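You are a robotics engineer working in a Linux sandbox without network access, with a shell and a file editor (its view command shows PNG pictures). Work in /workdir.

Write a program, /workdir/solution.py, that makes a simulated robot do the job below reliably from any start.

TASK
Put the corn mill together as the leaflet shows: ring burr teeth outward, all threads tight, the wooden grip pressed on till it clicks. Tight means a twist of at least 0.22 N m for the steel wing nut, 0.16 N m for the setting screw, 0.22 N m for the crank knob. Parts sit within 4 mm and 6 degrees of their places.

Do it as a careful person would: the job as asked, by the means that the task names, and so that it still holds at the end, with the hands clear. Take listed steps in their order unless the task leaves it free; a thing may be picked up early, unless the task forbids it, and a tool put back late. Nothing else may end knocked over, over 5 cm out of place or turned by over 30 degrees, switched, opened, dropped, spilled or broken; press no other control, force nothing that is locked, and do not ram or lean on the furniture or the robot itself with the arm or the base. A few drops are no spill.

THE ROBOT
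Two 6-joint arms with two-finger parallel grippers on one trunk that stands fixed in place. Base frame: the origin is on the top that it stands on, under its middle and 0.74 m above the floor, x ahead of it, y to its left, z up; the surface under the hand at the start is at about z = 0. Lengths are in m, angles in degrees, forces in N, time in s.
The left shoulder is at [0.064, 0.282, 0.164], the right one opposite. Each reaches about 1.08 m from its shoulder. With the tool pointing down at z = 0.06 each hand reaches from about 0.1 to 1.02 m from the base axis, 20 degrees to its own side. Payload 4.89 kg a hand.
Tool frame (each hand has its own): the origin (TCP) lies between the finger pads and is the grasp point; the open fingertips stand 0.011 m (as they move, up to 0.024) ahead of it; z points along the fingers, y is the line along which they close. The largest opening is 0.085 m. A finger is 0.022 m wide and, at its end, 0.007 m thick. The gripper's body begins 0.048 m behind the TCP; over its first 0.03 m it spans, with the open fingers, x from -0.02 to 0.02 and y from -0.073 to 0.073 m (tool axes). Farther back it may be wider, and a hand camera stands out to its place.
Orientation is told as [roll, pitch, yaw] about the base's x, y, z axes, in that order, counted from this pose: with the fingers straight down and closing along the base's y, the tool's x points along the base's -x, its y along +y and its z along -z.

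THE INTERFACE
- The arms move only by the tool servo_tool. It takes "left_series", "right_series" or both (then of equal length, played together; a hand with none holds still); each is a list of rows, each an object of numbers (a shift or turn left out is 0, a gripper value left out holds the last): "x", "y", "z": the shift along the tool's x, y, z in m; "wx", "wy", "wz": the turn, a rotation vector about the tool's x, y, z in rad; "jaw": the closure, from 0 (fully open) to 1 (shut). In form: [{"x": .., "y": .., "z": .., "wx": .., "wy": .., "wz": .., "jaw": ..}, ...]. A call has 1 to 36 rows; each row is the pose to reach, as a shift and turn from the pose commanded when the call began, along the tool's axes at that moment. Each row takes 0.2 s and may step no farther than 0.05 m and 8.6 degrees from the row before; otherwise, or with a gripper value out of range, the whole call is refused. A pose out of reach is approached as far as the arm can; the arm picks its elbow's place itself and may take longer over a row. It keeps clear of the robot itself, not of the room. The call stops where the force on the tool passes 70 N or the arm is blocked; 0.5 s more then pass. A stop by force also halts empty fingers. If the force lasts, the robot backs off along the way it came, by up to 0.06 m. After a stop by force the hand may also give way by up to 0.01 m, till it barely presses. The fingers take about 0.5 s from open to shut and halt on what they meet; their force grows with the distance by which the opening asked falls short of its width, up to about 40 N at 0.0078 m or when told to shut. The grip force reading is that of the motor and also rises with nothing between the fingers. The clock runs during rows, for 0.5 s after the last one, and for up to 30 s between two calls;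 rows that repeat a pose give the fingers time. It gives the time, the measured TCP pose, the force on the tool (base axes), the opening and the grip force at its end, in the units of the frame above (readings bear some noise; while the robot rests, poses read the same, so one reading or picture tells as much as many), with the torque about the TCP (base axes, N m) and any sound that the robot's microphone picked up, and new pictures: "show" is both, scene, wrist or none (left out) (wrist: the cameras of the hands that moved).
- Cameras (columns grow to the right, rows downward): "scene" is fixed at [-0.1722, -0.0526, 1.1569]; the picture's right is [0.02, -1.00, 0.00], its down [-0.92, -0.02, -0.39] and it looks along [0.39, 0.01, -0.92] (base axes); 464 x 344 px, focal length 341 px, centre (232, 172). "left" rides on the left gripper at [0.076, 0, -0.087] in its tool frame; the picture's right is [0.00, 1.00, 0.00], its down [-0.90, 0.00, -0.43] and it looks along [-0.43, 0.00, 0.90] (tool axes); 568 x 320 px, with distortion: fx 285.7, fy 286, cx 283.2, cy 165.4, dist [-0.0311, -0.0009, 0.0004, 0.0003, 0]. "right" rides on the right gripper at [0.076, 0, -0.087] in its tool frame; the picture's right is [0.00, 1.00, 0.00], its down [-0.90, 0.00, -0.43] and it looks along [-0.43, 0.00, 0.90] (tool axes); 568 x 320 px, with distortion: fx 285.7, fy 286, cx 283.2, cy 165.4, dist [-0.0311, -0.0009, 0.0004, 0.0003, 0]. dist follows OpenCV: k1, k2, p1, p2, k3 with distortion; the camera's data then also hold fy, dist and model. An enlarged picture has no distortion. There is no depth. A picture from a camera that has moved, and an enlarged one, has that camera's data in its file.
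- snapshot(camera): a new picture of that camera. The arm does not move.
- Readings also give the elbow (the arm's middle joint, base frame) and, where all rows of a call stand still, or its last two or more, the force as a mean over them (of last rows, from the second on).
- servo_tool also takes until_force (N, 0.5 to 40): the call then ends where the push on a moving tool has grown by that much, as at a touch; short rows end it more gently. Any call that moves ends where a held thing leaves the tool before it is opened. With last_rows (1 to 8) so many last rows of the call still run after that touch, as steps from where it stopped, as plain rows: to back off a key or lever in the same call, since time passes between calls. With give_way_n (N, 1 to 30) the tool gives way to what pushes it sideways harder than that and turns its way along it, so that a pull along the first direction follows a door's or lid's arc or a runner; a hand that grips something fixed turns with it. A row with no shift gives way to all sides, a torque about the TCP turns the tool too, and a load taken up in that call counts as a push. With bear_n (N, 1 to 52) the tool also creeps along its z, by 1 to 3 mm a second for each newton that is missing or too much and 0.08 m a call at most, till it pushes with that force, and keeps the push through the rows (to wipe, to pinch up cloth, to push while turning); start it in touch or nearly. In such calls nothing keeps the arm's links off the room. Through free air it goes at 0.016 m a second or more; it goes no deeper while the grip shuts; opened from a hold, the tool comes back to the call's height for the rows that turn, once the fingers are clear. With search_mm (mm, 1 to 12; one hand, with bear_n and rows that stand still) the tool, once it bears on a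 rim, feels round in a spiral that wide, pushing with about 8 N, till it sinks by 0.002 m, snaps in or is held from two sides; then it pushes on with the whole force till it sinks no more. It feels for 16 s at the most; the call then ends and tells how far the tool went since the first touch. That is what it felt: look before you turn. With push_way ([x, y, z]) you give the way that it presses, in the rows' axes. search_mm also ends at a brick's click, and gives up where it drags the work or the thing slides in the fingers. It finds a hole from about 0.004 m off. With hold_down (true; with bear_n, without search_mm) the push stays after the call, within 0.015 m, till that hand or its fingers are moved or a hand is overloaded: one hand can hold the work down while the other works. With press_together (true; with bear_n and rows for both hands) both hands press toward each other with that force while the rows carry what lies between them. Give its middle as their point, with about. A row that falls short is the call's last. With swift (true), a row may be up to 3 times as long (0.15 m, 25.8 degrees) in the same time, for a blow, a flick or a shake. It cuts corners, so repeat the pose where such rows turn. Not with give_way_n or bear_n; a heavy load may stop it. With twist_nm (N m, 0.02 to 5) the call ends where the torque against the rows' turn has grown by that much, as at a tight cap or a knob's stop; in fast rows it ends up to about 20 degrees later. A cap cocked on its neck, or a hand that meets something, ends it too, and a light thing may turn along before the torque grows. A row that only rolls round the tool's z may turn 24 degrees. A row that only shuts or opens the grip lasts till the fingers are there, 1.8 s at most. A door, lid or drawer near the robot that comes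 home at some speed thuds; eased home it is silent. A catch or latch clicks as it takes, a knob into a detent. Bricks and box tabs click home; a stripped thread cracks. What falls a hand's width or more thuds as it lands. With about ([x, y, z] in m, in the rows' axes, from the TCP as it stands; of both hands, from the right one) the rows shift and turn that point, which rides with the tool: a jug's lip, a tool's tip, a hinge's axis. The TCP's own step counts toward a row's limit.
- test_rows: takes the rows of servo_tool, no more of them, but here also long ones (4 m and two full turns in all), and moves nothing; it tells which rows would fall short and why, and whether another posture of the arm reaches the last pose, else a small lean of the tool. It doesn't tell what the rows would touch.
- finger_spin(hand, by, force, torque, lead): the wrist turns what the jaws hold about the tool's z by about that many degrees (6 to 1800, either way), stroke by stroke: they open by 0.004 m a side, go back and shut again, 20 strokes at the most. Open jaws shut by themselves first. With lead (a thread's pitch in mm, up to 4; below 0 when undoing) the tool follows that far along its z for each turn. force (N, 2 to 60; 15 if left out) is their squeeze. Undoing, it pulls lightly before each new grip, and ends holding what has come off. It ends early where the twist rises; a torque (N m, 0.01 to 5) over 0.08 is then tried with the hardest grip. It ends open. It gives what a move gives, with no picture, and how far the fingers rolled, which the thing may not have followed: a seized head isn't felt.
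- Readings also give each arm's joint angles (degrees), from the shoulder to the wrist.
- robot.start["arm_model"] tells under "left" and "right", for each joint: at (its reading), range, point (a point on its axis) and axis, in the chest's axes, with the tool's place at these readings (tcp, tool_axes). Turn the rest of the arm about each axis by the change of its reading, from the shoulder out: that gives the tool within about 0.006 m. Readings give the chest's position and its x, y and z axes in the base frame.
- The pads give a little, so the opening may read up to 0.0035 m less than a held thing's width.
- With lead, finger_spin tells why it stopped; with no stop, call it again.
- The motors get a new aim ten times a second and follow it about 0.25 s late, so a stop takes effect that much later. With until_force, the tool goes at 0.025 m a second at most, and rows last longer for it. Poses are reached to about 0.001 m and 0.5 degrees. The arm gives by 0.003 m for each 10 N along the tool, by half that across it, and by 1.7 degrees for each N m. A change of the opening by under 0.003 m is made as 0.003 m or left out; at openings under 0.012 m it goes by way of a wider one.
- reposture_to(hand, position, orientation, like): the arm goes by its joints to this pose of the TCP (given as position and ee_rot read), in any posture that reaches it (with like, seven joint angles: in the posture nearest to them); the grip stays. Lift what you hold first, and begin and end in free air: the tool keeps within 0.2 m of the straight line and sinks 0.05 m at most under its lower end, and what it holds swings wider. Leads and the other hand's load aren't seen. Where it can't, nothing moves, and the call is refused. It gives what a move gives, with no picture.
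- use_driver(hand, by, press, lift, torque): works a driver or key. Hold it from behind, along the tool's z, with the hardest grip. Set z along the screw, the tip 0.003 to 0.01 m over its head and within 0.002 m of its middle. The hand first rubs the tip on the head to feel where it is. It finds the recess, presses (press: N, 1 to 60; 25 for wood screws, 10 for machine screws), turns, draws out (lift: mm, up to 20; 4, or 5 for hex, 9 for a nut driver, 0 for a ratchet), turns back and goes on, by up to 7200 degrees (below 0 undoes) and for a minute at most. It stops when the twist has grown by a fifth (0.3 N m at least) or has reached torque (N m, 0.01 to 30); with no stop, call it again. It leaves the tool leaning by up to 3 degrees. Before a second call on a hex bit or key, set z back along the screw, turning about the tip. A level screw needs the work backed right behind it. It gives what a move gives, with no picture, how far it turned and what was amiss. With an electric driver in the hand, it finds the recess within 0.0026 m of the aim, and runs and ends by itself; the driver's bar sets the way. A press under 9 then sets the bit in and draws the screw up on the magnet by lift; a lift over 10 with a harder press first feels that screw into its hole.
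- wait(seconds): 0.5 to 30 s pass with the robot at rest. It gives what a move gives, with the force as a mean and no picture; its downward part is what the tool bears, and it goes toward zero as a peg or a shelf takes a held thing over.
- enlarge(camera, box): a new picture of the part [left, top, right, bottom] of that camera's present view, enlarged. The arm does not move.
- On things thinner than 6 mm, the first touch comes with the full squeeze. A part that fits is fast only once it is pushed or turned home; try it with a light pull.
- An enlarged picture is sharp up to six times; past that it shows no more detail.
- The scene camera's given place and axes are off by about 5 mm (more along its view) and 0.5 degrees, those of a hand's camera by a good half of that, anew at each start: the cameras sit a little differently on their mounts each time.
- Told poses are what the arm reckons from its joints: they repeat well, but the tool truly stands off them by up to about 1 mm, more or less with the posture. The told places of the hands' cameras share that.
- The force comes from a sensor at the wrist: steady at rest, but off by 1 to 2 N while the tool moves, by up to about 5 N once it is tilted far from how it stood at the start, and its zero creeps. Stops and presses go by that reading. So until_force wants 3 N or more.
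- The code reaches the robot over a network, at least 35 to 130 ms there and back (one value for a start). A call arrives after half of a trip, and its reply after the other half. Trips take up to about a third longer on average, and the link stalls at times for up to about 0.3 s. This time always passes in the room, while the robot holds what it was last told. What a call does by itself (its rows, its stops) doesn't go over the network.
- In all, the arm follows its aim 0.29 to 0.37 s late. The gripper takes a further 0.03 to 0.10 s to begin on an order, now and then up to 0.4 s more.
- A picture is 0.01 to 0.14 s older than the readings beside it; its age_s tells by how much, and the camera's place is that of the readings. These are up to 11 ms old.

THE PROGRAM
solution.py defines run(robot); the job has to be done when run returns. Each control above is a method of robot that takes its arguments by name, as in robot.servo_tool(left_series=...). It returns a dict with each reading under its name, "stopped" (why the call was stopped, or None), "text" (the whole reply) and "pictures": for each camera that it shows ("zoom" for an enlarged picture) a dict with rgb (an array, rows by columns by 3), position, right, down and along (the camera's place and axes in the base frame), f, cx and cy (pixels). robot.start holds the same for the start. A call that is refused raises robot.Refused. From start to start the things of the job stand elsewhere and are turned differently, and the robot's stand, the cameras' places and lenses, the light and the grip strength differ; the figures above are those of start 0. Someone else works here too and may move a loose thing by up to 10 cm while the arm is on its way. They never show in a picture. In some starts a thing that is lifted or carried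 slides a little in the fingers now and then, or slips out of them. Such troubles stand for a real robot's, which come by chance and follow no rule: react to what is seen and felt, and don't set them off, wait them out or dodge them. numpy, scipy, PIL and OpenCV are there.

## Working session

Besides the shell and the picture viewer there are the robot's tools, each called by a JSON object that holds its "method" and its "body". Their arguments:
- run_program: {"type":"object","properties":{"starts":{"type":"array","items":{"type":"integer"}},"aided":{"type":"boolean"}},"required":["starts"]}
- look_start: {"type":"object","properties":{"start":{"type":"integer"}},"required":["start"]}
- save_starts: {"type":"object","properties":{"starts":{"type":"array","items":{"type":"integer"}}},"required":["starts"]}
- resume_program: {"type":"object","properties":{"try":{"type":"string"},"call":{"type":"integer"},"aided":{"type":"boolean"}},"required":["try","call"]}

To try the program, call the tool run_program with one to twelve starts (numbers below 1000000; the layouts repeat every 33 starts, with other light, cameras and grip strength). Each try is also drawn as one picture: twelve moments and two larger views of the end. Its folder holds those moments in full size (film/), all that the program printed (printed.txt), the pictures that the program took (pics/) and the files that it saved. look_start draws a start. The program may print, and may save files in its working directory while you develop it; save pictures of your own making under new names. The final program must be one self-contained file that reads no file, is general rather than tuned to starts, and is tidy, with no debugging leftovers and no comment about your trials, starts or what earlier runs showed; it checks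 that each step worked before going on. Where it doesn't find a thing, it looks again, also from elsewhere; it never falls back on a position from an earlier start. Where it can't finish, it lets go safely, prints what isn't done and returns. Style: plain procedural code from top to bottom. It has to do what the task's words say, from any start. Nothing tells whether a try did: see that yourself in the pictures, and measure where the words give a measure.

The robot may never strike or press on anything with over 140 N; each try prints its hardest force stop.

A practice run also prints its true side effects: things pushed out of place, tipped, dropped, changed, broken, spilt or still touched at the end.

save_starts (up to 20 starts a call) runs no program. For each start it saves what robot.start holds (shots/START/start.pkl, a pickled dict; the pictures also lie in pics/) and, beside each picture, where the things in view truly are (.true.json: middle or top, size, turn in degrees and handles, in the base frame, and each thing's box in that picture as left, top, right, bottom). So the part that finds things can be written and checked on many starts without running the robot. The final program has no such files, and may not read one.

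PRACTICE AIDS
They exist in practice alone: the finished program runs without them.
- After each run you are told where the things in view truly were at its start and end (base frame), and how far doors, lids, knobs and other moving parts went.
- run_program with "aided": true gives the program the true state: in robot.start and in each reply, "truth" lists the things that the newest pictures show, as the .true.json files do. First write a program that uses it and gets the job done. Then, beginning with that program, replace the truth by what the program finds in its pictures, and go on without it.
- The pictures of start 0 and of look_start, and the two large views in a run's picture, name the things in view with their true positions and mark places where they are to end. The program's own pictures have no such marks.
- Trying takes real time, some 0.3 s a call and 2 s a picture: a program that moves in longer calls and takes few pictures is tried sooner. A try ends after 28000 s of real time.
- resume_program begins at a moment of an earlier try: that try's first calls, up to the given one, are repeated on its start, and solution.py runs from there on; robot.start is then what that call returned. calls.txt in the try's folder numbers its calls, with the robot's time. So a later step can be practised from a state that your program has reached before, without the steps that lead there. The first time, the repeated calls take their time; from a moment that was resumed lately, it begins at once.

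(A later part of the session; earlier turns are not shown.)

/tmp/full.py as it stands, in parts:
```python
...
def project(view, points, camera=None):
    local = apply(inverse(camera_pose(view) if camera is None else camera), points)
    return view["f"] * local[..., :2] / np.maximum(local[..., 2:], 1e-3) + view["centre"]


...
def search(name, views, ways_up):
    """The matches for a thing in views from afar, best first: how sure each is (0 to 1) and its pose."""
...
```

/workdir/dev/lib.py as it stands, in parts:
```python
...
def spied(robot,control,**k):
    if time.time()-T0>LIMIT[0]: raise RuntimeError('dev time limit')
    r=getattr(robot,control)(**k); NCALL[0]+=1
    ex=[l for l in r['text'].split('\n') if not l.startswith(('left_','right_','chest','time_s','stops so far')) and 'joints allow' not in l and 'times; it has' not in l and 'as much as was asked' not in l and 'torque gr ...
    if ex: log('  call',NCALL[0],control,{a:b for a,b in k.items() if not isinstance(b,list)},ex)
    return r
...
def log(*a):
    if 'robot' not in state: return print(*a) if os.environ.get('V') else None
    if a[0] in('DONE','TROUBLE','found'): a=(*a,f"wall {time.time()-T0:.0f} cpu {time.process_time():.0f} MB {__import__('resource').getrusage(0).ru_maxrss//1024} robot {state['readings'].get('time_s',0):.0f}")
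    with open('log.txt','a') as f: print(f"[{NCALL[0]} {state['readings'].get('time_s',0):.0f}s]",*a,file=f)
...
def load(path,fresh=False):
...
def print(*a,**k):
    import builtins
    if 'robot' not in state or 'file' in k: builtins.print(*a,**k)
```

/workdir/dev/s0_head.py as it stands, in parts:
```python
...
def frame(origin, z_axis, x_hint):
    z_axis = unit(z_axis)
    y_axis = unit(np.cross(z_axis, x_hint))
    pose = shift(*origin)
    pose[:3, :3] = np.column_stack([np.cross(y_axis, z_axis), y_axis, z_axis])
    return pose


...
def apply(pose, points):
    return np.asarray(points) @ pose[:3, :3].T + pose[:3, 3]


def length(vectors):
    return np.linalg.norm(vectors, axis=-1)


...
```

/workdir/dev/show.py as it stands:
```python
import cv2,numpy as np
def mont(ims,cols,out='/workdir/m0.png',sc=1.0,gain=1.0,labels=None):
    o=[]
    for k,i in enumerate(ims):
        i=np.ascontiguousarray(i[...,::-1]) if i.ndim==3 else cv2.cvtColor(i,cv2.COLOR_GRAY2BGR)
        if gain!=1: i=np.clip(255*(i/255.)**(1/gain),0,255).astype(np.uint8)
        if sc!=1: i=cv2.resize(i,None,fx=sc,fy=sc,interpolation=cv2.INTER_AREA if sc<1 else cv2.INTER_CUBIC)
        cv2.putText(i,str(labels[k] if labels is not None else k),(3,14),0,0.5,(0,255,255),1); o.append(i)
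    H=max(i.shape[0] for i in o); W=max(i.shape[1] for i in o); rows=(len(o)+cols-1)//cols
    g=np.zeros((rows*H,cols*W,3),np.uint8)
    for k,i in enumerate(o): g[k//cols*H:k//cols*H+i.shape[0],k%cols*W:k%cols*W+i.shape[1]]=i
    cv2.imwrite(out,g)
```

```bash
cd /workdir/dev; sed -i "s/'stops so far'))/'stops so far','hardest press'))/" lib.py; cat > t1.py <<'E'
from lib import *
import re,collections
R=collections.defaultdict(lambda:[[],[]])
for f in glob.glob('/workdir/runs/03[67]*/log.txt'):
    L=open(f).read().split('\n')
    for i,l in enumerate(L):
        m=re.search(r'made out (\w+)( \d)? (-?[\d.]+) \[ *(\S+) +(\S+) +(\S+?) *\]',l)
        if m:
            p=np.array([float(m[4]),float(m[5])]); d=9
            for t in L[i+1:i+5]:
                k=re.search(r'truth '+m[1]+r'.*?\[(\S+), (\S+),',t)
                if k: d=min(d,length(p-[float(k[1]),float(k[2])]))
            R[m[1]][int(d<{'crank':0.08,'hopper':0.06}.get(m[1],0.025))].append(float(m[3]))
for k,(a,b) in R.items(): print(k,'false max',sorted(a)[-3:],len(a),'true min',sorted(b)[:5],len(b))
ims=[]
for run,n,name in (('037_start38',202,'hub'),('037_start43',313,'nut 1'),('037_start43',459,'screw'),('037_start49',115,'screw'),('037_start36',76,'knob'),('037_start34',62,'nut 1')):
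    L,_,_=load(run); v=[v for v in L if v['id']<=n][-3]; ims.append(v['rgb'])
im=np.vstack([np.hstack(ims[:3]),np.hstack(ims[3:])]); cv2.imwrite('/workdir/m0.png',cv2.resize(im,None,fx=.7,fy=.7)[...,::-1])
E
python t1.py
```

```text
nut false max [0.1, 0.1, 0.1] 51 true min [0.14, 0.19, 0.19, 0.21, 0.22] 35
knob false max [0.14, 0.54, 0.57] 3 true min [0.47, 0.48, 0.48, 0.49, 0.51] 17
screw false max [] 0 true min [0.43, 0.45, 0.47, 0.47, 0.47] 27
crank false max [-0.0] 1 true min [0.35, 0.43, 0.43, 0.44, 0.44] 46
yoke false max [] 0 true min [0.64, 0.65, 0.68, 0.69, 0.7] 15
hub false max [0.14, 0.17, 0.17] 7 true min [0.42, 0.42, 0.45, 0.52, 0.54] 20
hopper false max [] 0 true min [0.66, 0.69, 0.7, 0.74, 0.76] 15
ring false max [] 0 true min [0.66, 0.67, 0.67, 0.68, 0.7] 37
auger false max [0.43, 0.48] 2 true min [] 0
grip false max [0.57] 1 true min [] 0
```

View /workdir/m0.png

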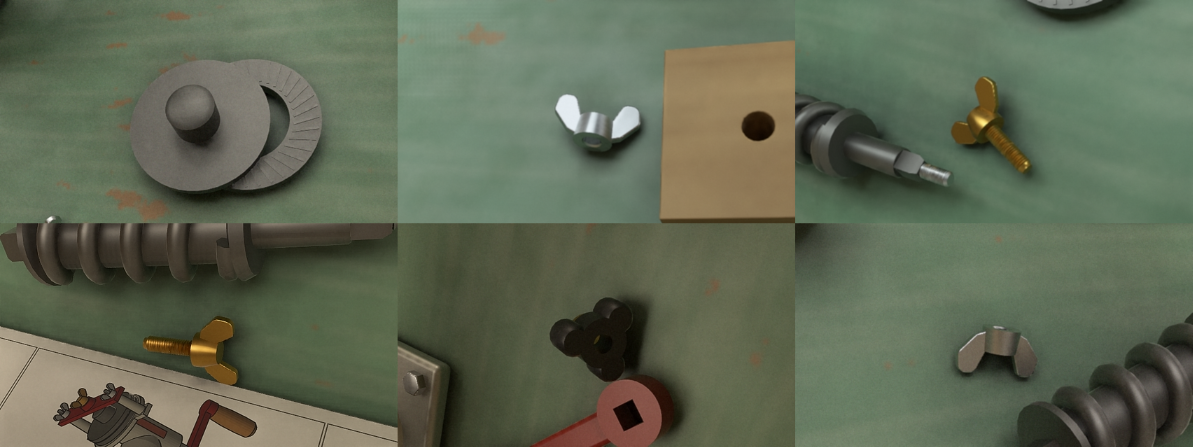

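```bash
cd /workdir/dev; ls ../shots | head -30 | tr '\n' ' '; cat > t1.py <<'E'
from lib import *
out=[]
for s in (5,13,3):
    st=pickle.load(open(f'/workdir/shots/{s}/start.pkl','rb')); p=st['pictures']['scene']
    L,_,_=load(f'036_start{s}'); mill=L[-1]['things']['mill']
    v=dict(told=frame(p['position'],p['along'],p['right']),mount={'error':np.eye(4)},f=p['f'],centre=np.array([p['cx'],p['cy']]))
    ys,zs=np.meshgrid(np.arange(-0.8,0.6,0.005),np.arange(-0.9,1.3,0.005),indexing='ij')
    P=apply(mill,np.dstack([0*ys-0.135,ys,zs])); px=project(v,P).astype(np.float32)
    im=cv2.remap(p['rgb'],px[...,0],px[...,1],cv2.INTER_LINEAR); im[::20,::20]=255; im[160,:]=im[:,180]=(255,0,0); out.append(im)
cv2.imwrite('/workdir/m0.png',np.hstack(out)[...,::-1])
E
python t1.py
```

```text
0 1 10 11 12 13 14 15 16 17 18 19 2 3 33 34 35 36 37 38 39 4 40 41 42 43 44 45 46 47 
```

View /workdir/m0.png

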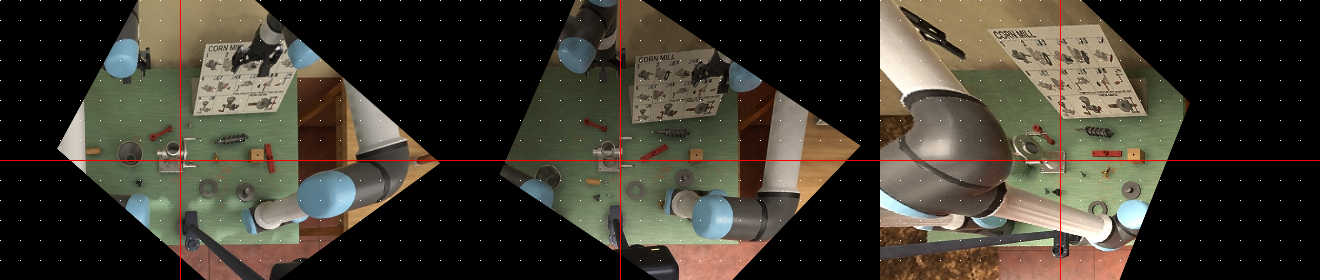

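```bash
cd /workdir && ls dev && wc -l dev/s*.py && cat dev/s0_head.py dev/s3_arm.py
```

```text
__pycache__
base0.py
drops.py
e1.py
ed.py
ex.py
g_mill.py
g_parts.py
g_rect.py
kin.py
lib.py
rect.py
s0_head.py
s1_shapes.py
s2_fit.py
s3_arm.py
s4_find.py
s5_look.py
s6_hand.py
s7_steps.py
show.py
t.py
t1.py
t_col.py
t_crop.py
t_drop.py
t_find.py
t_hold.py
t_reach.py
t_room.py
t_show.py
t_ways.py
v.py
    86 dev/s0_head.py
   108 dev/s1_shapes.py
   194 dev/s2_fit.py
   448 dev/s3_arm.py
   237 dev/s4_find.py
   158 dev/s5_look.py
   309 dev/s6_hand.py
   567 dev/s7_steps.py
    12 dev/show.py
  2119 total
"""Puts the corn mill together: the right arm works at the burr end, the left at the crank end.

Poses are 4 x 4 matrices in the base frame (metres); shapes are given in millimetres.
Things are found by fitting the edges of their shapes to the hand cameras' pictures.
"""
import warnings
from contextlib import suppress
from functools import lru_cache
from itertools import product, takewhile

import cv2
import numpy as np
from scipy.spatial.transform import Rotation

MM = 0.001
X, Y, Z = np.eye(3)
HANDS = ("left", "right")


class Trouble(Exception):
    """A step did not work."""


# ---------------------------------------------------------------- poses

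def shift(x=0.0, y=0.0, z=0.0):
    pose = np.eye(4)
    pose[:3, 3] = x, y, z
    return pose


def turn(axis, degrees):
    pose = np.eye(4)
    pose[:3, :3] = Rotation.from_rotvec(np.radians(degrees) * np.asarray(axis)).as_matrix()
    return pose


def frame(origin, z_axis, x_hint):
    z_axis = unit(z_axis)
    y_axis = unit(np.cross(z_axis, x_hint))
    pose = shift(*origin)
    pose[:3, :3] = np.column_stack([np.cross(y_axis, z_axis), y_axis, z_axis])
    return pose


def from_steps(six):
    pose = shift(*six[:3])
    pose[:3, :3] = Rotation.from_rotvec(six[3:]).as_matrix()
    return pose


def to_steps(pose):
    return np.r_[pose[:3, 3], Rotation.from_matrix(pose[:3, :3]).as_rotvec()]


def inverse(pose):
    return np.linalg.inv(pose)


def apply(pose, points):
    return np.asarray(points) @ pose[:3, :3].T + pose[:3, 3]


def length(vectors):
    return np.linalg.norm(vectors, axis=-1)


def unit(vectors):
    vectors = np.asarray(vectors, float)
    return vectors / np.maximum(length(vectors), 1e-12)[..., None]


def gap(a, b):
    """Distance (m) and angle (degrees) between two poses."""
    steps = to_steps(inverse(a) @ b)
    return length(steps[:3]), np.degrees(length(steps[3:]))


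def wrap(degrees, period=360):
    return (degrees + period / 2) % period - period / 2


def heading(vector):
    return np.degrees(np.arctan2(vector[1], vector[0]))


# ---------------------------------------------------------------- the arms and the room they need

# robot, its newest readings, the cameras' mount errors, the poses of the things (things),
# what each hand holds with its pose in the tool's frame (held) and the parts on the mill (fitted)
state = {}

UPPER_ARM, FOREARM, WRIST_SIDE, WRIST_LINK, HAND_LENGTH = 0.425, 0.3922, 0.134, 0.0997, 0.242
JOINTS_LOW = np.array([-120, -80, 0, 15, -60, -150, -170])
JOINTS_HIGH = np.array([140, 90, 0, 155, 230, 150, 170])
WIDE_OPEN = 85 * MM
MAST = np.array([(0, 0, 0.05, 0.055), (0.045, 0, 0.085, 0.035), (-0.08, 0, 0.085, 0.04),
                 *[(-0.3 * up, -0.06 * up, 0.1 + up, 0.035) for up in np.arange(0.04, 0.7, 0.05)]])


def side_of(hand):
    return 1 if hand == "right" else -1


def other(hand):
    return "left" if hand == "right" else "right"


def arm_base(hand):
    return np.array([0.06, -0.42 * side_of(hand), 0.164])


def reading(hand, name):
    return np.array(state["readings"][f"{hand}_{name}"], float)


def joints(hand):
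    return reading(hand, "joint angles")


def opening_of(hand):
    return float(reading(hand, "grip_width"))


def tool_pose(hand):
    pose = shift(*reading(hand, "position"))
    pose[:3, :3] = Rotation.from_euler("xyz", reading(hand, "ee_rot"), degrees=True).as_matrix()
    return pose @ turn(Y, 180)


def arm_frames(hand, angles):
    """For rows of joint angles: the tool's poses, and balls (x, y, z, radius) that cover the arm."""
    pan, lift, _, elbow, pitch, bend, roll = np.radians(np.atleast_2d(angles)).T[..., None]
    side = side_of(hand)
    ahead, aside = np.cos(pan) * X + side * np.sin(pan) * Y, side * np.cos(pan) * Y - np.sin(pan) * X
    slopes = (lift, lift + elbow, lift + elbow - pitch + np.pi / 2, lift + elbow - pitch + np.pi)
    upper, fore, link, down = [ahead * np.sin(slope) + Z * np.cos(slope) for slope in slopes]
    base = arm_base(hand) + 0 * ahead
    middle = base + UPPER_ARM * upper
    wrist = middle + FOREARM * fore
    centre = wrist + WRIST_SIDE * aside + WRIST_LINK * link
    along = np.cos(bend) * aside + np.sin(bend) * down
    across = -np.cos(roll) * link - side * np.sin(roll) * np.cross(along, link)
    tool = np.tile(np.eye(4), (len(pan), 1, 1))
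    tool[:, :3] = np.stack([across, np.cross(along, across), along, centre + HAND_LENGTH * along], -1)
    balls = [(base - 0.12 * Z, 0.078), (base, 0.066), (base + 0.08 * aside, 0.062),
             (base + 0.15 * aside, 0.062),
             *[(base + 0.138 * aside + far * upper, 0.052) for far in np.arange(0.08, 0.4, 0.068)],
             *[(middle + far * aside, 0.062) for far in (0.15, 0.075, 0)],
             *[(middle + far * fore, 0.044) for far in np.arange(0.08, 0.36, 0.062)],
             *[(wrist + far * aside, 0.046) for far in (-0.015, 0.06)],
             *[(centre - far * link, 0.046) for far in (0.12, 0.065)],
             *[(centre + far * along, 0.044) for far in (-0.02, 0.03, 0.08)]]
    return tool, np.stack([np.column_stack([at, np.full(len(at), size)]) for at, size in balls], 1)


@lru_cache(maxsize=64)
def hand_balls(opening):
    """Balls that cover the gripper and its camera, in the tool's frame."""
    inner, tip = opening / MM / 2, fingertip(opening) / MM
    balls = [(0, 0, -130, 49), (0, 0, -106, 43), (79, 0, -99, 32), (50, 0, -128, 26)]
    for y in (-1, 1):
        balls += [(0, y * 18, -70, 24), (0, y * (inner + 13), tip - 54, 23), (0, y * 44, -78, 24)]
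        balls += [(x * (11 - size), y * (inner + size), tip - back, size) for x in (-1, 0, 1)
                  for back, size in ((3.6, 3.6), (10, 4), (18, 6), (29, 10))]
        balls += [(x, y * (inner + out), tip, 0) for x in (-11, 11) for out in (0, 7)]
    return np.array(balls) * MM


def postures(hand, pose):
    """The joint angles, within their ranges, that put the tool at pose."""
    side, along = side_of(hand), pose[:3, 2]
    centre = pose[:3, 3] - HAND_LENGTH * along - arm_base(hand)
    if length(centre[:2]) < WRIST_SIDE + 0.02:
        return []
    pan = np.arctan2(side * centre[1], centre[0]) - np.arcsin(WRIST_SIDE / length(centre[:2]))
    ahead, aside = np.cos(pan) * X + side * np.sin(pan) * Y, side * np.cos(pan) * Y - np.sin(pan) * X
    found = []
    for flip in (1, -1):
        slope = np.arctan2(flip * along @ ahead, flip * along[2]) - np.pi / 2
        link = ahead * np.sin(slope) + Z * np.cos(slope)
        wrist = centre - WRIST_LINK * link
        out, up = wrist @ ahead, wrist[2]
        cosine = (out ** 2 + up ** 2 - UPPER_ARM ** 2 - FOREARM ** 2) / (2 * UPPER_ARM * FOREARM)
        elbow = np.arccos(np.clip(cosine, -1, 1))
        lift = np.arctan2(out, up) - np.arctan2(FOREARM * np.sin(elbow), UPPER_ARM + FOREARM * cosine)
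        roll = side * np.arctan2(pose[:3, 0] @ np.cross(link, along), -pose[:3, 0] @ link)
        angles = np.degrees([pan, lift, 0, elbow, lift + elbow - slope + np.pi / 2,
                             flip * np.arccos(np.clip(along @ aside, -1, 1)), roll])
        angles[4] = wrap(angles[4] - 90) + 90
        if (angles >= JOINTS_LOW).all() and (angles <= JOINTS_HIGH).all():
            found.append(angles)
    return found


def ball_gaps(these, those):
    apart = length(these[..., :, None, :3] - those[..., None, :, :3])
    return (apart - these[..., :, None, 3] - those[..., None, :, 3]).min((-1, -2))


@lru_cache(maxsize=None)
def outline_of(name, spacing=8 * MM):
    return edge_points([{**solid, "rims": (1, 1)} for solid in shape_of(name)], X, spacing)[0]


SIZES = {kind: length(outline_of(kind)).max() for kind in SHAPES}


def room_around(balls, ignore=()):
    """For rows of balls, the least distance to the things that are not to be ignored."""
    room = np.full(balls.shape[:-1], 0.06)
    for name, pose in state["things"].items():
        near = length(balls[..., :3] - pose[:3, 3]) - balls[..., 3] < SIZES[kind_of(name)] + 0.06
        if name not in ignore and near.any():
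            shape = shape_of(name) + [tube(0, 100, 20.5)] * (name == "auger")
            room[near] = np.minimum(room[near], distance_to(balls[near][:, :3], shape, pose)
                                    - balls[near][:, 3])
    return room.min(-1)


def placed_balls(tools, balls):
    centres = np.einsum("nij,kj->nki", tools[:, :3, :3], balls[:, :3]) + tools[:, None, :3, 3]
    return np.dstack([centres, np.tile(balls[:, 3], (len(tools), 1))])


def all_balls(hand, angles, opening):
    tools, arm = arm_frames(hand, angles)
    return np.vstack([arm[0], placed_balls(tools, hand_balls(opening))[0]])


def load_balls(load):
    if load is None:
        return np.zeros((0, 4))
    points = apply(load[1], outline_of(load[0]))
    return np.column_stack([points, np.zeros(len(points))])


def clearance(hand, angles, opening, load=None, ignore=(), floor=0.0, far=None):
    """For rows of joint angles, the room left round the arm, its hand and its load.

    far is the posture in which the other arm is reckoned with, if not as it stands.
    """
    tools, arm = arm_frames(hand, angles)
    end = placed_balls(tools, np.vstack([hand_balls(opening), load_balls(load)]))
    moving = np.concatenate([arm[:, 2:], end], 1)
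    wrist_on = moving[:, 16:]
    body = [ball_gaps(wrist_on, arm[:, :12]), ball_gaps(end, arm[:, 12:17]), ball_gaps(moving, MAST)]
    if other(hand) not in ignore:
        far_tool, far_arm = arm_frames(other(hand), joints(other(hand)) if far is None else far)
        far_end = placed_balls(far_tool, np.vstack([hand_balls(opening_of(other(hand))),
                                                    load_balls(state["held"][other(hand)])[::4]]))
        body.append(ball_gaps(moving, np.vstack([far_arm[0], far_end[0]])) - 0.02)
    under_shoulder = room_around(arm[:, 2:4] + [0, 0, 0, 0.028], ignore)
    return np.min([np.min(body, 0) - 0.015, (moving[..., 2] - moving[..., 3]).min(1) - floor,
                   room_around(moving[:, 2:], ignore), 10 * under_shoulder], 0)


def between(start, goal, step=3.0):
    return np.linspace(start, goal, int(np.abs(goal - start).max() / step) + 2)


def route(hand, goal):
    """Joint angles that lead clear of everything from where the arm is to goal."""
    start, opening, load = joints(hand), opening_of(hand), state["held"][hand]
    least = clearance(hand, [start, goal], opening, load).min()
    margin = min(0.025, least - 0.2 * abs(least) - MM)

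    def is_clear(a, b):
        steps = between(a, b)
        wrists = arm_frames(hand, steps)[0] @ [0, 0, -HAND_LENGTH, 1]
        pans = np.radians(steps[:, 0])
        out = ((wrists[:, :2] - arm_base(hand)[:2])
               * np.column_stack([np.cos(pans), side_of(hand) * np.sin(pans)])).sum(1)
        return (out.min() > 0.06 and clearance(hand, steps[::5], opening, load).min() > margin
                and clearance(hand, steps, opening, load).min() > margin)

    if is_clear(start, goal):
        return [start, goal]
    dice = np.random.default_rng(0)
    trees = ([[start]], [[goal]])
    for attempt in range(500):
        spread = min(1.0, 0.15 + attempt / 80)
        via = start + (goal - start) * dice.uniform(size=7 if attempt % 2 else 1)
        via = via + spread * dice.normal([0, -15, 0, -25, 0, 0, 0], [30, 20, 0, 25, 30, 25, 25])
        via = via.clip(JOINTS_LOW, JOINTS_HIGH)
        if clearance(hand, via, opening, load)[0] < margin:
            continue
        reached = []
        for tree in trees:
            nearest = sorted(tree[1:], key=lambda path: length(path[-1] - via))[:2]
            path = next((path for path in [tree[0], *nearest] if is_clear(path[-1], via)), None)
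            if path:
                tree.append(path + [via])
                reached.append(path)
        if len(reached) == 2:
            return reached[0] + [via] + reached[1][::-1]
    raise Trouble(f"the {hand} arm finds no clear way")


# ---------------------------------------------------------------- moving

def load_pose(hand):
    return tool_pose(hand) @ state["held"][hand][1]


def forget(name, pose):
    state["last seen"][name] = pose
    state["things"].pop(name, None)
    state["fitted"].discard(name)


def call(control, **arguments):
    """Calls one of the robot's controls, and checks that the hands still have their loads."""
    try:
        reply = getattr(state["robot"], control)(**arguments)
    except state["robot"].Refused as refusal:
        raise Trouble(str(refusal)) from None
    state["readings"].update(reply)
    state["clicked"] |= any(f"heard: {sound}" in reply["text"] for sound in ("click", "snap"))
    for hand, load in state["held"].items():
        if load and (opening_of(hand) < 1.5 * MM or "left the tool" in reply["text"]):
            forget(load[0], load_pose(hand))
            state["held"][hand] = None
            state["aims"][hand] = tool_pose(hand)
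            raise Trouble(f"the {load[0]} has slipped out of the fingers")
    return reply


def aim(hand):
    """The pose that the tool was last told to take."""
    return state["aims"][hand]


def servo(hand, poses, openings=(), **options):
    """One call with a row for each pose; openings (m) go with the first rows."""
    rows = [dict(zip(("x", "y", "z", "wx", "wy", "wz"), to_steps(inverse(aim(hand)) @ pose).tolist()))
            for pose in poses]
    for row, opening in zip(rows, openings):
        row["jaw"] = float(np.clip(1 - opening / WIDE_OPEN, 0, 1))
    reply = call("servo_tool", **{hand + "_series": rows}, **options)
    reply["short"] = bool(reply["stopped"]) or "out of reach" in reply["text"]
    state["aims"][hand] = tool_pose(hand) if reply["short"] or "bear_n" in options else poses[-1]
    return reply


def swing(hand, angles):
    """Moves the arm a short way by its joints, as it must where its wrist is nearly straight."""
    pose = arm_frames(hand, angles)[0][0]
    turns = Rotation.from_matrix((pose @ turn(Y, 180))[:3, :3]).as_euler("xyz", degrees=True)
    reply = call("reposture_to", hand=hand, position=pose[:3, 3].tolist(), orientation=turns.tolist(),
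                 like=angles.tolist())
    reply["short"] = bool(reply["stopped"])
    state["aims"][hand] = tool_pose(hand) if reply["short"] else pose
    return reply


def hanging_posture(hand, pose):
    """The posture for a level tool in which the hand hangs under the forearm."""
    return min(postures(hand, pose), key=lambda angles: abs(angles[1] + angles[3] - angles[4] - 90))


def turned_about(pose, point, axis, degrees):
    return shift(*point) @ turn(axis, degrees) @ shift(*-point) @ pose


def levelled(pose, pivot):
    return turned_about(pose, pivot, unit(np.cross(Z, pose[:3, 2])), np.degrees(np.arcsin(pose[2, 2])))


def with_wrist_bent(hand, pose, pivot, bend):
    """The level pose, swung round pivot till the wrist is bent by bend (degrees)."""
    return turned_about(pose, pivot, Z, side_of(hand) * (bend - hanging_posture(hand, pose)[5]))


def set_jaws(hand, opening):
    servo(hand, [aim(hand)] * 3, [opening])


def follow(hand, poses, **options):
    """Plays poses as rows, in as few calls as can be, till one falls short."""
    batch = []
    for index, pose in enumerate(poses):
        batch.append(pose)
        if index == len(poses) - 1 or len(batch) == 35 or gap(aim(hand), pose)[1] > 150:
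            reply = servo(hand, batch + [pose], **options)
            batch = []
            if reply["short"]:
                break
    return reply


def blend(start, goal, share):
    return start @ from_steps(share * to_steps(inverse(start) @ goal))


def probe(hand, goal, force, speed=0.024):
    """Moves the tool along a straight line till it meets force (N); tells how far from goal it ends."""
    for _ in range(3):
        far, angle = gap(aim(hand), goal)
        shares = np.linspace(0, 1, int(max(far / (0.2 * speed), angle / 4)) + 2)[1:]
        reply = follow(hand, [blend(aim(hand), goal, share) for share in shares], until_force=force)
        if reply["stopped"] or not reply["short"] or abs(joints(hand)[5]) > 3:
            break
        pivot = aim(hand)[:3, 3]
        bend = np.sign(hanging_posture(hand, levelled(goal, goal[:3, 3]))[5])
        swing(hand, hanging_posture(hand, with_wrist_bent(hand, levelled(aim(hand), pivot), pivot, bend)))
    return gap(aim(hand), goal)[0]


def glide(hand, goal, force=10):
    """Moves the tool along a straight line that is meant to be free."""
    if probe(hand, goal, force) > 2 * MM:
        raise Trouble(f"the {hand} hand has met something")


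def settle(hand, goal, way=None):
    """Moves the tool to goal, and to and fro there to average out the arm's error."""
    way = goal[:3, 2] if way is None else way
    for count, back in enumerate((2 * MM, 0, 2 * MM, 0)):
        glide(hand, shift(*(-back * way)) @ goal)
        state["aims"][hand] = blend(aim(hand), tool_pose(hand), 1 / (count + 1.3))


def sweep(hand, angles):
    """Leads the tool along the path of these closely spaced joint angles, easing in and out."""
    pace = 0.7 if state["held"][hand] else 1.0
    tools = arm_frames(hand, angles)[0]
    turns = Rotation.from_matrix(tools[1:, :3, :3] @ tools[:-1, :3, :3].transpose(0, 2, 1))
    effort = np.max([length(np.diff(tools[:, :3, 3], axis=0)) / (0.042 * pace),
                     np.degrees(turns.magnitude()) / 7.5, np.abs(np.diff(angles, axis=0)).max(1) / 10], 0)
    progress = np.r_[0, np.cumsum(effort)]
    weights = np.r_[0.3, 0.7, np.ones(max(0, int(progress[-1]) - 1)), 0.7, 0.3]
    marks = np.cumsum(weights) / weights.sum() * progress[-1]
    steps = np.column_stack([np.interp(marks, progress, column) for column in angles.T])
    return follow(hand, list(arm_frames(hand, steps)[0]))


def stretches(corners):
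    """The route in pieces, cut where the wrist comes near its straight position or leaves it."""
    for a, b in zip(corners, corners[1:]):
        angles = between(a, b, 0.5)
        cuts = np.unique(np.r_[0, np.flatnonzero(np.diff(np.abs(angles[:, 5]) < 6)), len(angles) - 1])
        yield from (angles[first:last + 1] for first, last in zip(cuts, cuts[1:]))


def travel(hand, goal):
    """Moves the arm to the joint angles goal along a clear route."""
    for _ in range(3):
        if np.abs(joints(hand) - goal).max() < 0.6:
            return
        for angles in stretches(route(hand, goal)):
            reply = swing(hand, angles[-1]) if abs(angles[:, 5].mean()) < 6 else sweep(hand, angles)
            if reply["stopped"]:
                raise Trouble(reply["stopped"])
            if reply["short"]:
                break
        else:
            return
    raise Trouble(f"the {hand} arm falls short of its goal")


def effort_to(hand, angles):
    """How far the joints have to turn; a wrist bent backward counts as far."""
    return length((angles - joints(hand)) * [1, 1, 0, 1, 0.6, 0.6, 0.4]) + 250 * (angles[5] < -30)


def has_room(hand, pose, margin):
    """The postures in which the arm has room with its tool at pose."""
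    return [angles for angles in postures(hand, pose)
            if clearance(hand, angles, opening_of(hand), state["held"][hand])[0] > margin]


def go_to(hand, *poses, margin=4 * MM):
    """Moves the tool to that one of these poses which is nearest and has room."""
    poses = [levelled(pose, pose[:3, 3]) if abs(pose[2, 2]) < 0.02 else pose for pose in poses]
    if not any(has_room(hand, pose, margin) for pose in poses) and opening_of(other(hand)) > 0.08:
        park(other(hand))
    options = [angles for pose in poses for angles in has_room(hand, pose, margin)]
    if not options:
        raise Trouble(f"the {hand} arm has no room where it has to go")
    travel(hand, min(options, key=lambda angles: effort_to(hand, angles)))


def rest_of(hand):
    """The posture that has the arm raised and swung as far outward as its shoulder has room."""
    rests = np.array([[pan, -20, 0, 85, 65, 90, 0] for pan in np.arange(25, -46, -5.0)])
    free = clearance(hand, rests, WIDE_OPEN, ignore=HANDS) > 0.012
    return rests[max(0, np.argmin(np.r_[free, False]) - 1)]


def park(hand):
    travel(hand, rest_of(hand))


# ---------------------------------------------------------------- looking

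CAMERA = frame([0.076, 0, -0.087], [-0.431, 0, 0.902], Y)
SIGHT = unit([-0.29, 0, 0.957])


def picture(hand, target, radius):
    """An enlarged picture of what lies within radius of the point target."""
    local = apply(inverse(tool_pose(hand) @ CAMERA), target)
    lens = state["lenses"][hand]
    size = np.array(lens["rgb"].shape[1::-1])
    half = size * np.clip(lens["f"] * radius / local[2] / size[1], 1 / 12, 1 / 2)
    middle = np.clip(lens["f"] * local[:2] / local[2] + [lens["cx"], lens["cy"]], half, size - half)
    corners = [int(round(value)) for value in np.r_[middle - half, middle + half]]
    shot = call("enlarge", camera=hand, box=corners)["pictures"]["zoom"]
    return {"rgb": shot["rgb"], "told": frame(shot["position"], shot["along"], shot["right"]),
            "f": shot["f"], "centre": np.array([shot["cx"], shot["cy"]]) - 0.5,
            "mount": state["mounts"][hand], "maps": {},
            "robot": np.vstack([MAST, *[arm_frames(each, joints(each))[1][0] for each in HANDS]]),
            "fingers": [(finger_shape(opening_of(each)), tool_pose(each)) for each in HANDS]}


def sighting_pose(eye, target, up):
    """The tool's pose that has its camera at eye, looking at target, on the side up of the hand."""
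    return frame(eye, np.subtract(target, eye), up) @ inverse(frame(CAMERA[:3, 3], SIGHT, X))


def look_from(hand, eye, target, up, radius):
    go_to(hand, sighting_pose(eye, target, up), margin=0.015)
    return picture(hand, target, radius)


def begin(robot):
    warnings.filterwarnings("ignore")
    state.update(robot=robot, readings=dict(robot.start), lenses=robot.start["pictures"], things={}, fitted=set(),
                 held=dict.fromkeys(HANDS), mounts={hand: {"error": np.eye(4), "views": []} for hand in HANDS})
    state.update({"last seen": {}, "failed holds": [], "used pinches": [], "clicked": False})
    state["aims"] = {hand: tool_pose(hand) for hand in HANDS}
```

```bash
cd /workdir && cat dev/s6_hand.py
```

```text
# ---------------------------------------------------------------- holds

def grasp(width, tips, z_axis, x_axis, spare=20):
    """A hold across width (mm), with the middle of the fingertips at tips (mm) in the part's frame."""
    pose = frame(np.multiply(tips, MM), z_axis, x_axis) @ shift(z=-fingertip(width * MM))
    return {"pose": pose, "width": width * MM, "opening": (width + spare) * MM, "cost": 0}


def turned(holds, angles):
    """The holds, turned about the part's z."""
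    return [{**hold, "pose": turn(Z, angle) @ hold["pose"]} for hold in holds for angle in angles]


def either_way(holds):
    """The holds with the camera on either side."""
    return [{**hold, "pose": hold["pose"] @ turn(Z, angle)} for hold in holds for angle in (0, 180)]


def tilted(holds, angles):
    """The holds, tilted along the pads so that the fingertips' lower corners stay as high as before."""
    found = []
    for hold, angle in product(holds, angles):
        corner = shift(x=-np.sign(angle) * 11 * MM, z=fingertip(hold["width"]))
        inward = shift(x=np.clip(angle / 45, -1, 1) * 11 * MM)
        found.append({**hold, "pose": hold["pose"] @ inward @ corner @ turn(Y, angle) @ inverse(corner)})
    return found


def all_round(name, holds):
    """The holds in every turn that is the same to the part."""
    return turned(holds, range(0, 360, PERIOD[kind_of(name)] or 30))


SLANTS = (0, 12, -12, 22, -22)
# how a part that rests as usual is held when it is put on
HOLDS = {
    "ring": either_way(tilted([grasp(21, (0, 35.2, 4.0), -Z, X, 16)], SLANTS)),
    "auger": turned([grasp(40, (-15, 0, 50), -X, Z)], [9, -11, 29]),
    "hub": tilted([grasp(30, (0, 0, 9.2), -Z, X)], SLANTS),
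    "yoke": tilted([grasp(28, (0, 0, 1.5), -Z, Y)], SLANTS),
    "nut": tilted([grasp(34, (0, 0, 5), -Z, Y, 16)], (0, -20, 20, -40, 40)),
    "screw": tilted([grasp(40, (0, 0, 5), -Z, Y, 16)], (0, -20, 20, -40, 40)),
    "crank": [grasp(16, (-30, 0, 1.5), -Z, X),
              *tilted([{**grasp(16, (-30, 0, 1.5), -Z, -X), "cost": 1000}], (0, -15))],
    "knob": either_way(tilted([grasp(32.5, (3.1, 0, 5), -Z, Y)], SLANTS)),
    "grip": (tilted([grasp(29, (-12, 0, 42), -X, Z)], (-20, -35))
             + tilted([grasp(29, (-12, 0, 42), -X, -Z)], [55])),
    "hopper": either_way([grasp(3.8, (0, 58, 78.5), -Z, X)]),
}
# where else a part can be pinched: the width and the middle (mm), and the line along which the fingers close
ACROSS = [apply(turn(Z, angle), Y) for angle in (0, 25, -25, 60, -60, 90)]
PINCHES = {
    "ring": [(21, (0, 35.2, 7), Y), (21, (0, 35.2, 2), Y), (9, (0, 38, 4.5), Z)],
    "auger": [(40, (0, 0, z), line) for z in (25, 45, 65) for line in ACROSS[:3]],
    "hub": [(30, (0, 0, 20), Y), (7.2, (0, 37, 3.6), Z), (7.2, (0, 39, 3.6), Z + 0.5 * Y)],
    "yoke": [*[(28, (0, y, z), X) for y in (0, 28, 52) for z in (1, 6.5)],
             (7.5, (0, 35, 3.75), Z), (22, (0, 0, 14), Y)],
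    "nut": [*[(34, (0, 0, 12.5), X + slant * Y) for slant in (0, 0.3, -0.3)],
            *[(14, (0, 0, 5), line) for line in ACROSS[:3]]],
    "screw": [*[(40, (0, 0, 15), X + slant * Y) for slant in (0, 0.3, -0.3)],
              *[(7, (0, 0, -14), line) for line in ACROSS]],
    "crank": [*[(16, (x, 0, 6), Y) for x in (-30, -50, -68)], (10, (-45, 0, 7), Z),
              *[(32, (0, 0, 7), line) for line in ACROSS[:3]], *[(10, (-95, 0, 35), line) for line in ACROSS]],
    "knob": [(32.5, (3.1, 0, 13), X), (35.2, (-6.3, 0, 11), Y), (35.2, (-6.3, 0, 15), Y)],
    "grip": [(29, (0, 0, z), Y) for z in (20, 36, 54)],
    "hopper": [(3.8, (0, 58, 85), Y), (45, (0, 0, 6), Y)],
}


def hand_for(name):
    return "left" if name in ("crank", "knob", "grip", "hopper") else "right"


def lowest(balls, ups):
    """How far balls reach down, for each of these ways up."""
    return (balls[:, :3] @ np.atleast_2d(ups).T - balls[:, 3:]).min(0)


def hand_at(pose, opening):
    return placed_balls(pose[None], hand_balls(opening))[0]


def spare_holds(name):
    """Holds for a part as it lies now: each of its pinches from all sides, as deep as there is room."""
    kind, pose, holds = kind_of(name), state["things"][name], []
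    floor = apply(pose, outline_of(name, 2 * MM))[:, 2].min()
    floor *= floor > 2 * MM
    for (width, middle, line), spin, angle in product(PINCHES[kind], range(0, 360, PERIOD[kind] or 30),
                                                      range(-60, 61, 15)):
        across = apply(turn(Z, spin), unit(line))
        centred = (frame(apply(turn(Z, spin), middle) * MM, across, -pose[2, :3] + 1e-3 * X)
                   @ frame((0, 0, 0), X, Y) @ turn(Y, angle))
        if (pose @ centred)[2, 2] > -0.4:
            continue
        for aside in {0, np.sign(angle) * 7 * MM}:
            tool = centred @ shift(x=aside, z=-fingertip(width * MM))
            room = (lowest(hand_at(pose @ tool, width * MM), Z)[0] - floor) / -(pose @ tool)[2, 2]
            for depth in np.arange(min(room - 0.3 * MM, 10 * MM), 2 * MM, -2 * MM):
                balls = np.vstack([hand_at(tool @ shift(z=depth), (width + more) * MM) for more in (5, 14)])
                if (distance_to(balls[:, :3], SHAPES[kind], np.eye(4)) > balls[:, 3]).all():
                    holds.append({"pose": tool @ shift(z=depth), "width": width * MM, "opening": (width + 14) * MM,
                                  "cost": 250 - 15000 * depth + 5000 * abs(aside) + 300 * abs(across @ pose[2, :3])})
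                    break
    return either_way(holds)


def as_held(name, hold):
    """A part's pose in the tool's frame; the hub burr, pinched askew by its faces, comes to lie flat on the pads."""
    tool = hold["pose"]
    if name == "hub" and abs(tool[2, 1]) > 0.5:
        tool = turned_about(tool, apply(tool, 0.018 * Z), tool[:3, 0], np.degrees(np.arctan(tool[2, 2] / tool[2, 1])))
    return inverse(tool)


@lru_cache(maxsize=None)
def ways_to_set_down(kind):
    """Ways up from which a part settles to rest; how far each leaves it from the usual one or lets it tip;
    and how far the part reaches down in each."""
    points, falls, ups, costs = outline_of(kind, 2 * MM), np.array([0, 10, 20, 35, 45]), [], []
    for (tilt, toward), spin, way in product(WAYS_UP[kind] + [(180, 0)] * (kind == "ring"),
                                             range(0, 360, PERIOD[kind] if PERIOD[kind] > 90 else 15),
                                             range(0, 360, 45)):
        leaning = apply(turn(Z, toward + spin) @ turn(Y, tilt) @ turn(Z, way),
                        np.outer(np.sin(np.radians(falls)), X) + np.outer(np.cos(np.radians(falls)), Z))
        heights = -((points - points.mean(0)) @ leaning.T).min(0)
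        count = max(1, np.cumprod(np.diff(heights) > 0).sum())
        ups += list(leaning[:count])
        costs += list(10 * abs(tilt - WAYS_UP[kind][0][0]) + 15 * falls[:count])
    return np.array(ups), np.array(costs), (points @ np.transpose(ups)).min(0)


def best_way_up(name, tool, width):
    """The best way up in which a tool, at this pose in a part's frame, can set it down; and how bad that is."""
    ups, costs, foot = ways_to_set_down(kind_of(name))
    balls = np.vstack([hand_at(tool, width + more) for more in (0, 14 * MM)]) * [1, 1, 1, 1.15]
    steepness = -ups @ tool[:3, 2]
    finger_under, hand_too_low = np.abs(ups @ tool[:3, 1]), (foot - MM - lowest(balls, ups)).clip(0)
    costs = costs + 300 * (1 - steepness) + 5000 * (steepness < 0.48) + 400 * finger_under + 1e6 * hand_too_low
    return ups[costs.argmin()], costs.min()


def way_to_take(name, hand, holds, suits=None):
    """The handiest hold that suits and that the hand has room for, with the posture before it; or None."""
    at, far, found = state["things"][name], rest_of(other(hand)), []
    middle = middle_of(name, at)[0]

    def awkwardness(hold):
        pose = at @ hold["pose"]
        return hold["cost"] + 300 * length(pose[:2, 2]) + 3000 * length((apply(pose, 0.015 * Z) - middle)[:2])

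    for hold in sorted(holds, key=awkwardness):
        pose = at @ hold["pose"]
        balls = hand_at(pose, hold["opening"])
        if found and awkwardness(hold) + 100 > min(way["cost"] for way in found):
            break
        if (pose[2, 2] > -0.4 or lowest(balls, Z) < -0.5 * MM or room_around(balls[None], [name]) < 1.5 * MM
                or any(np.less(gap(pose, failed), (4 * MM, 5)).all() for failed in state["failed holds"])):
            continue
        for angles, above in product(postures(hand, pose), postures(hand, pose @ shift(z=-0.06))):
            if np.abs(above - angles).max() < 30:
                room = min(*clearance(hand, between(angles, above, 5), hold["opening"], None, [name], -0.02, far),
                           *clearance(hand, above, WIDE_OPEN, far=far))
                if room > 1.5 * MM and (suits is None or suits(hold)):
                    cost = awkwardness(hold) + effort_to(hand, angles) + 20000 * max(0.015 - room, 0)
                    found.append({**hold, "cost": cost, "above": above})
    return min(found, key=lambda way: way["cost"], default=None)


# ---------------------------------------------------------------- taking things and putting them down

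def look_closely(name, hand):
    """Fits a thing on the table to a picture from close by; tells whether it is still as it was."""
    before, kind = state["things"][name], kind_of(name)
    middle, radius = middle_of(name, before)
    starts = [before] + [before @ shift(z=71.1 * MM) @ turn(Y, 180) @ turn(Z, 180)] * (kind == "grip")
    play = play_on_table(before, 5, 8 if PERIOD[kind] or abs(before[2, 2]) < 0.95 else 0, 0.2, 0.3)
    pose, share = best_fit([picture(hand, middle, radius + 0.015)], shape_of(name), starts, play,
                           others_than(name, before), 4.0)
    log('close', name, mm(inverse(before) @ pose), round(share, 2), joints(hand))
    state["things"][name] = pose
    if share < (0.4 if kind in ("nut", "knob", "auger") else 0.52):
        forget(name, before)
    return name in state["things"] and gap(before, pose)[0] < 8 * MM


def take(name, hand, way):
    """Tries to pick a thing up from the table; tells whether the hand has it."""
    clear_for(hand)
    travel(hand, way["above"])
    if not look_closely(name, hand):
        return False
    goal = state["things"][name] @ way["pose"]
    set_jaws(hand, way["opening"])
    settle(hand, goal @ shift(z=-0.035))
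    if probe(hand, goal, 6, 0.02) < 2 * MM:
        set_jaws(hand, 0)
    log('closed', name, hand, opening_of(hand), way["width"], mm(inverse(goal) @ tool_pose(hand)), reading(hand, 'force'), 'tool', goal[:3, 2].round(2))
    forget(name, state["things"][name])
    if abs(opening_of(hand) - way["width"] + 0.5 * MM) < 3 * MM:
        state["held"][hand] = (name, as_held(name, way))
    else:
        state["failed holds"].append(goal)
        set_jaws(hand, way["opening"])
    glide(hand, shift(z=0.01) @ goal @ shift(z=-0.04), 20)
    return bool(state["held"][hand])


def tool_for(pose, in_hand):
    """The tool's pose that has its load at pose; a nearly level tool is kept quite level."""
    tool = pose @ inverse(in_hand)
    return levelled(tool, pose[:3, 3]) if abs(tool[2, 2]) < 0.15 else tool


def let_go(hand, spare=14 * MM):
    name, in_hand = state["held"][hand]
    state["things"][name] = tool_pose(hand) @ in_hand
    state["held"][hand] = None
    set_jaws(hand, opening_of(hand) + spare)


def set_down(hand, drop):
    """Lowers the load, by drop at the most, till it touches; then lets go."""
    name = state["held"][hand][0]
    probe(hand, shift(z=-drop) @ aim(hand), 5, 0.012)
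    log('set down', name, load_pose(hand)[:3, 3], apply(load_pose(hand), outline_of(name))[:, 2].min().round(4), reading(hand, 'force'))
    let_go(hand)
    glide(hand, aim(hand) @ shift(z=-0.05))


# the room that the work takes at the two ends of the mill, in its frame
WORK_SPACE = {"right": [box(-140, 50, -90, 90, 0, 95), box(-85, 50, -120, 120, 0, 450)],
              "left": [box(-140, 50, -75, 75, -330, -100), box(-85, 50, -120, 120, -520, -100)]}


def free_places(name, pose):
    """Places on the table for a thing that rests as at pose, the best first."""
    mill, side = state["things"]["mill"], -side_of(hand_for(name))
    places = np.array([(x, side * y, 0) for x in np.arange(0.16, 0.61, 0.02) for y in np.arange(-0.1, 0.5, 0.02)])
    middle, radius = middle_of(name, pose)
    balls = np.stack([np.column_stack([places + height * Z, np.full(len(places), radius)])
                      for height in (0.01, 0.12)], 1)
    room = np.min([room_around(balls, [name]), length(places[:, :2]) - radius - 0.14,
                   0.55 - radius - np.abs(places[:, 1] - mill[1, 3]),
                   *[length(places[:, :2] - arm_base(hand)[:2]) - radius - 0.2 for hand in HANDS],
                   *[distance_to(places + 0.1 * Z, boxes[:1 + (middle[2] > 0.025)], mill) - radius + 0.03
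                     for boxes in WORK_SPACE.values()]], 0)
    return places[np.argsort(0.05 * length(places - (0.4, side * 0.2, 0)) - room)][:25]


def put_aside(hand, up):
    """Puts the load down in the open, this way up in its own frame, turned as is handy."""
    name, in_hand = state["held"][hand]
    rest = resting(kind_of(name), np.degrees(np.arccos(np.clip(up[2], -1, 1))), heading(up))
    rest = shift(*-middle_of(name, rest)[0][:2]) @ rest
    rest = turn(Z, -90 * side_of(hand_for(name)) - heading(rest[:3, 2])) @ rest
    for place, yaw in product(free_places(name, rest), (0, 45, -45, 90, -90, 135, -135, 180)):
        goal = shift(*place) @ turn(Z, yaw) @ rest @ inverse(in_hand)
        for angles, above in product(postures(hand, goal), has_room(hand, shift(z=0.03) @ goal, 0.02)):
            if above[5] > 20 and np.abs(above - angles).max() < 20 and postures(hand, goal @ shift(z=-0.05)) and (
                    clearance(hand, angles, WIDE_OPEN, floor=-0.03)[0] > 0.01):
                travel(hand, above)
                return set_down(hand, 0.05)
    raise Trouble(f"there is no room for the {name}")


def move_aside(name):
    """Moves a thing into the open by whichever hand gets at it, and turns it toward its usual way up."""
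    for _ in range(5):
        if name not in state["things"]:
            look_for(name)
        holds = spare_holds(name)
        for hold in holds:
            hold["up"], cost = best_way_up(name, inverse(as_held(name, hold)), hold["width"])
            hold["cost"] += cost + 300 * state["used pinches"].count((name, hold["width"]))
        ways = [(hand, way) for hand in HANDS for way in [way_to_take(name, hand, holds)] if way]
        if not ways:
            raise Trouble(f"neither hand can get at the {name}")
        hand, way = min(ways, key=lambda each: each[1]["cost"])
        log('aside', name, hand, 'up', state['things'][name][2, :3].round(2), 'to', way["up"].round(2), round(way["cost"]))
        if take(name, hand, way):
            put_aside(hand, way["up"])
            state["used pinches"].append((name, way["width"]))
            if all(abs(np.degrees(np.arccos(way["up"][2])) - tilt) > 2 for tilt, _ in WAYS_UP[kind_of(name)]):
                forget(name, state["things"][name])
                look_for(name)
            return
    raise Trouble(f"the {name} can't be picked up")


def lies_on(upper, lower):
    """Whether one loose part lies on or in another."""
    above, below = [apply(state["things"][name], outline_of(name)) for name in (upper, lower)]
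    outline = cv2.convexHull(below[:, :2].astype(np.float32))
    return above[:, 2].mean() > below[:, 2].mean() and any(
        cv2.pointPolygonTest(outline, point, False) > 0 for point in above[:, :2].tolist())


def clear_way(name):
    """Moves aside the other loose parts that lie on this one, or where it and its hand have to go."""
    for each in SEATS:
        if each in state["things"] and each != name and each not in state["fitted"]:
            points = apply(state["things"][each], outline_of(each))
            if name in state["things"] and lies_on(each, name):
                forget(each, state["things"][each])
                move_aside(each)
            elif distance_to(points, WORK_SPACE[hand_for(name)], state["things"]["mill"]).min() < 0:
                move_aside(each)
```

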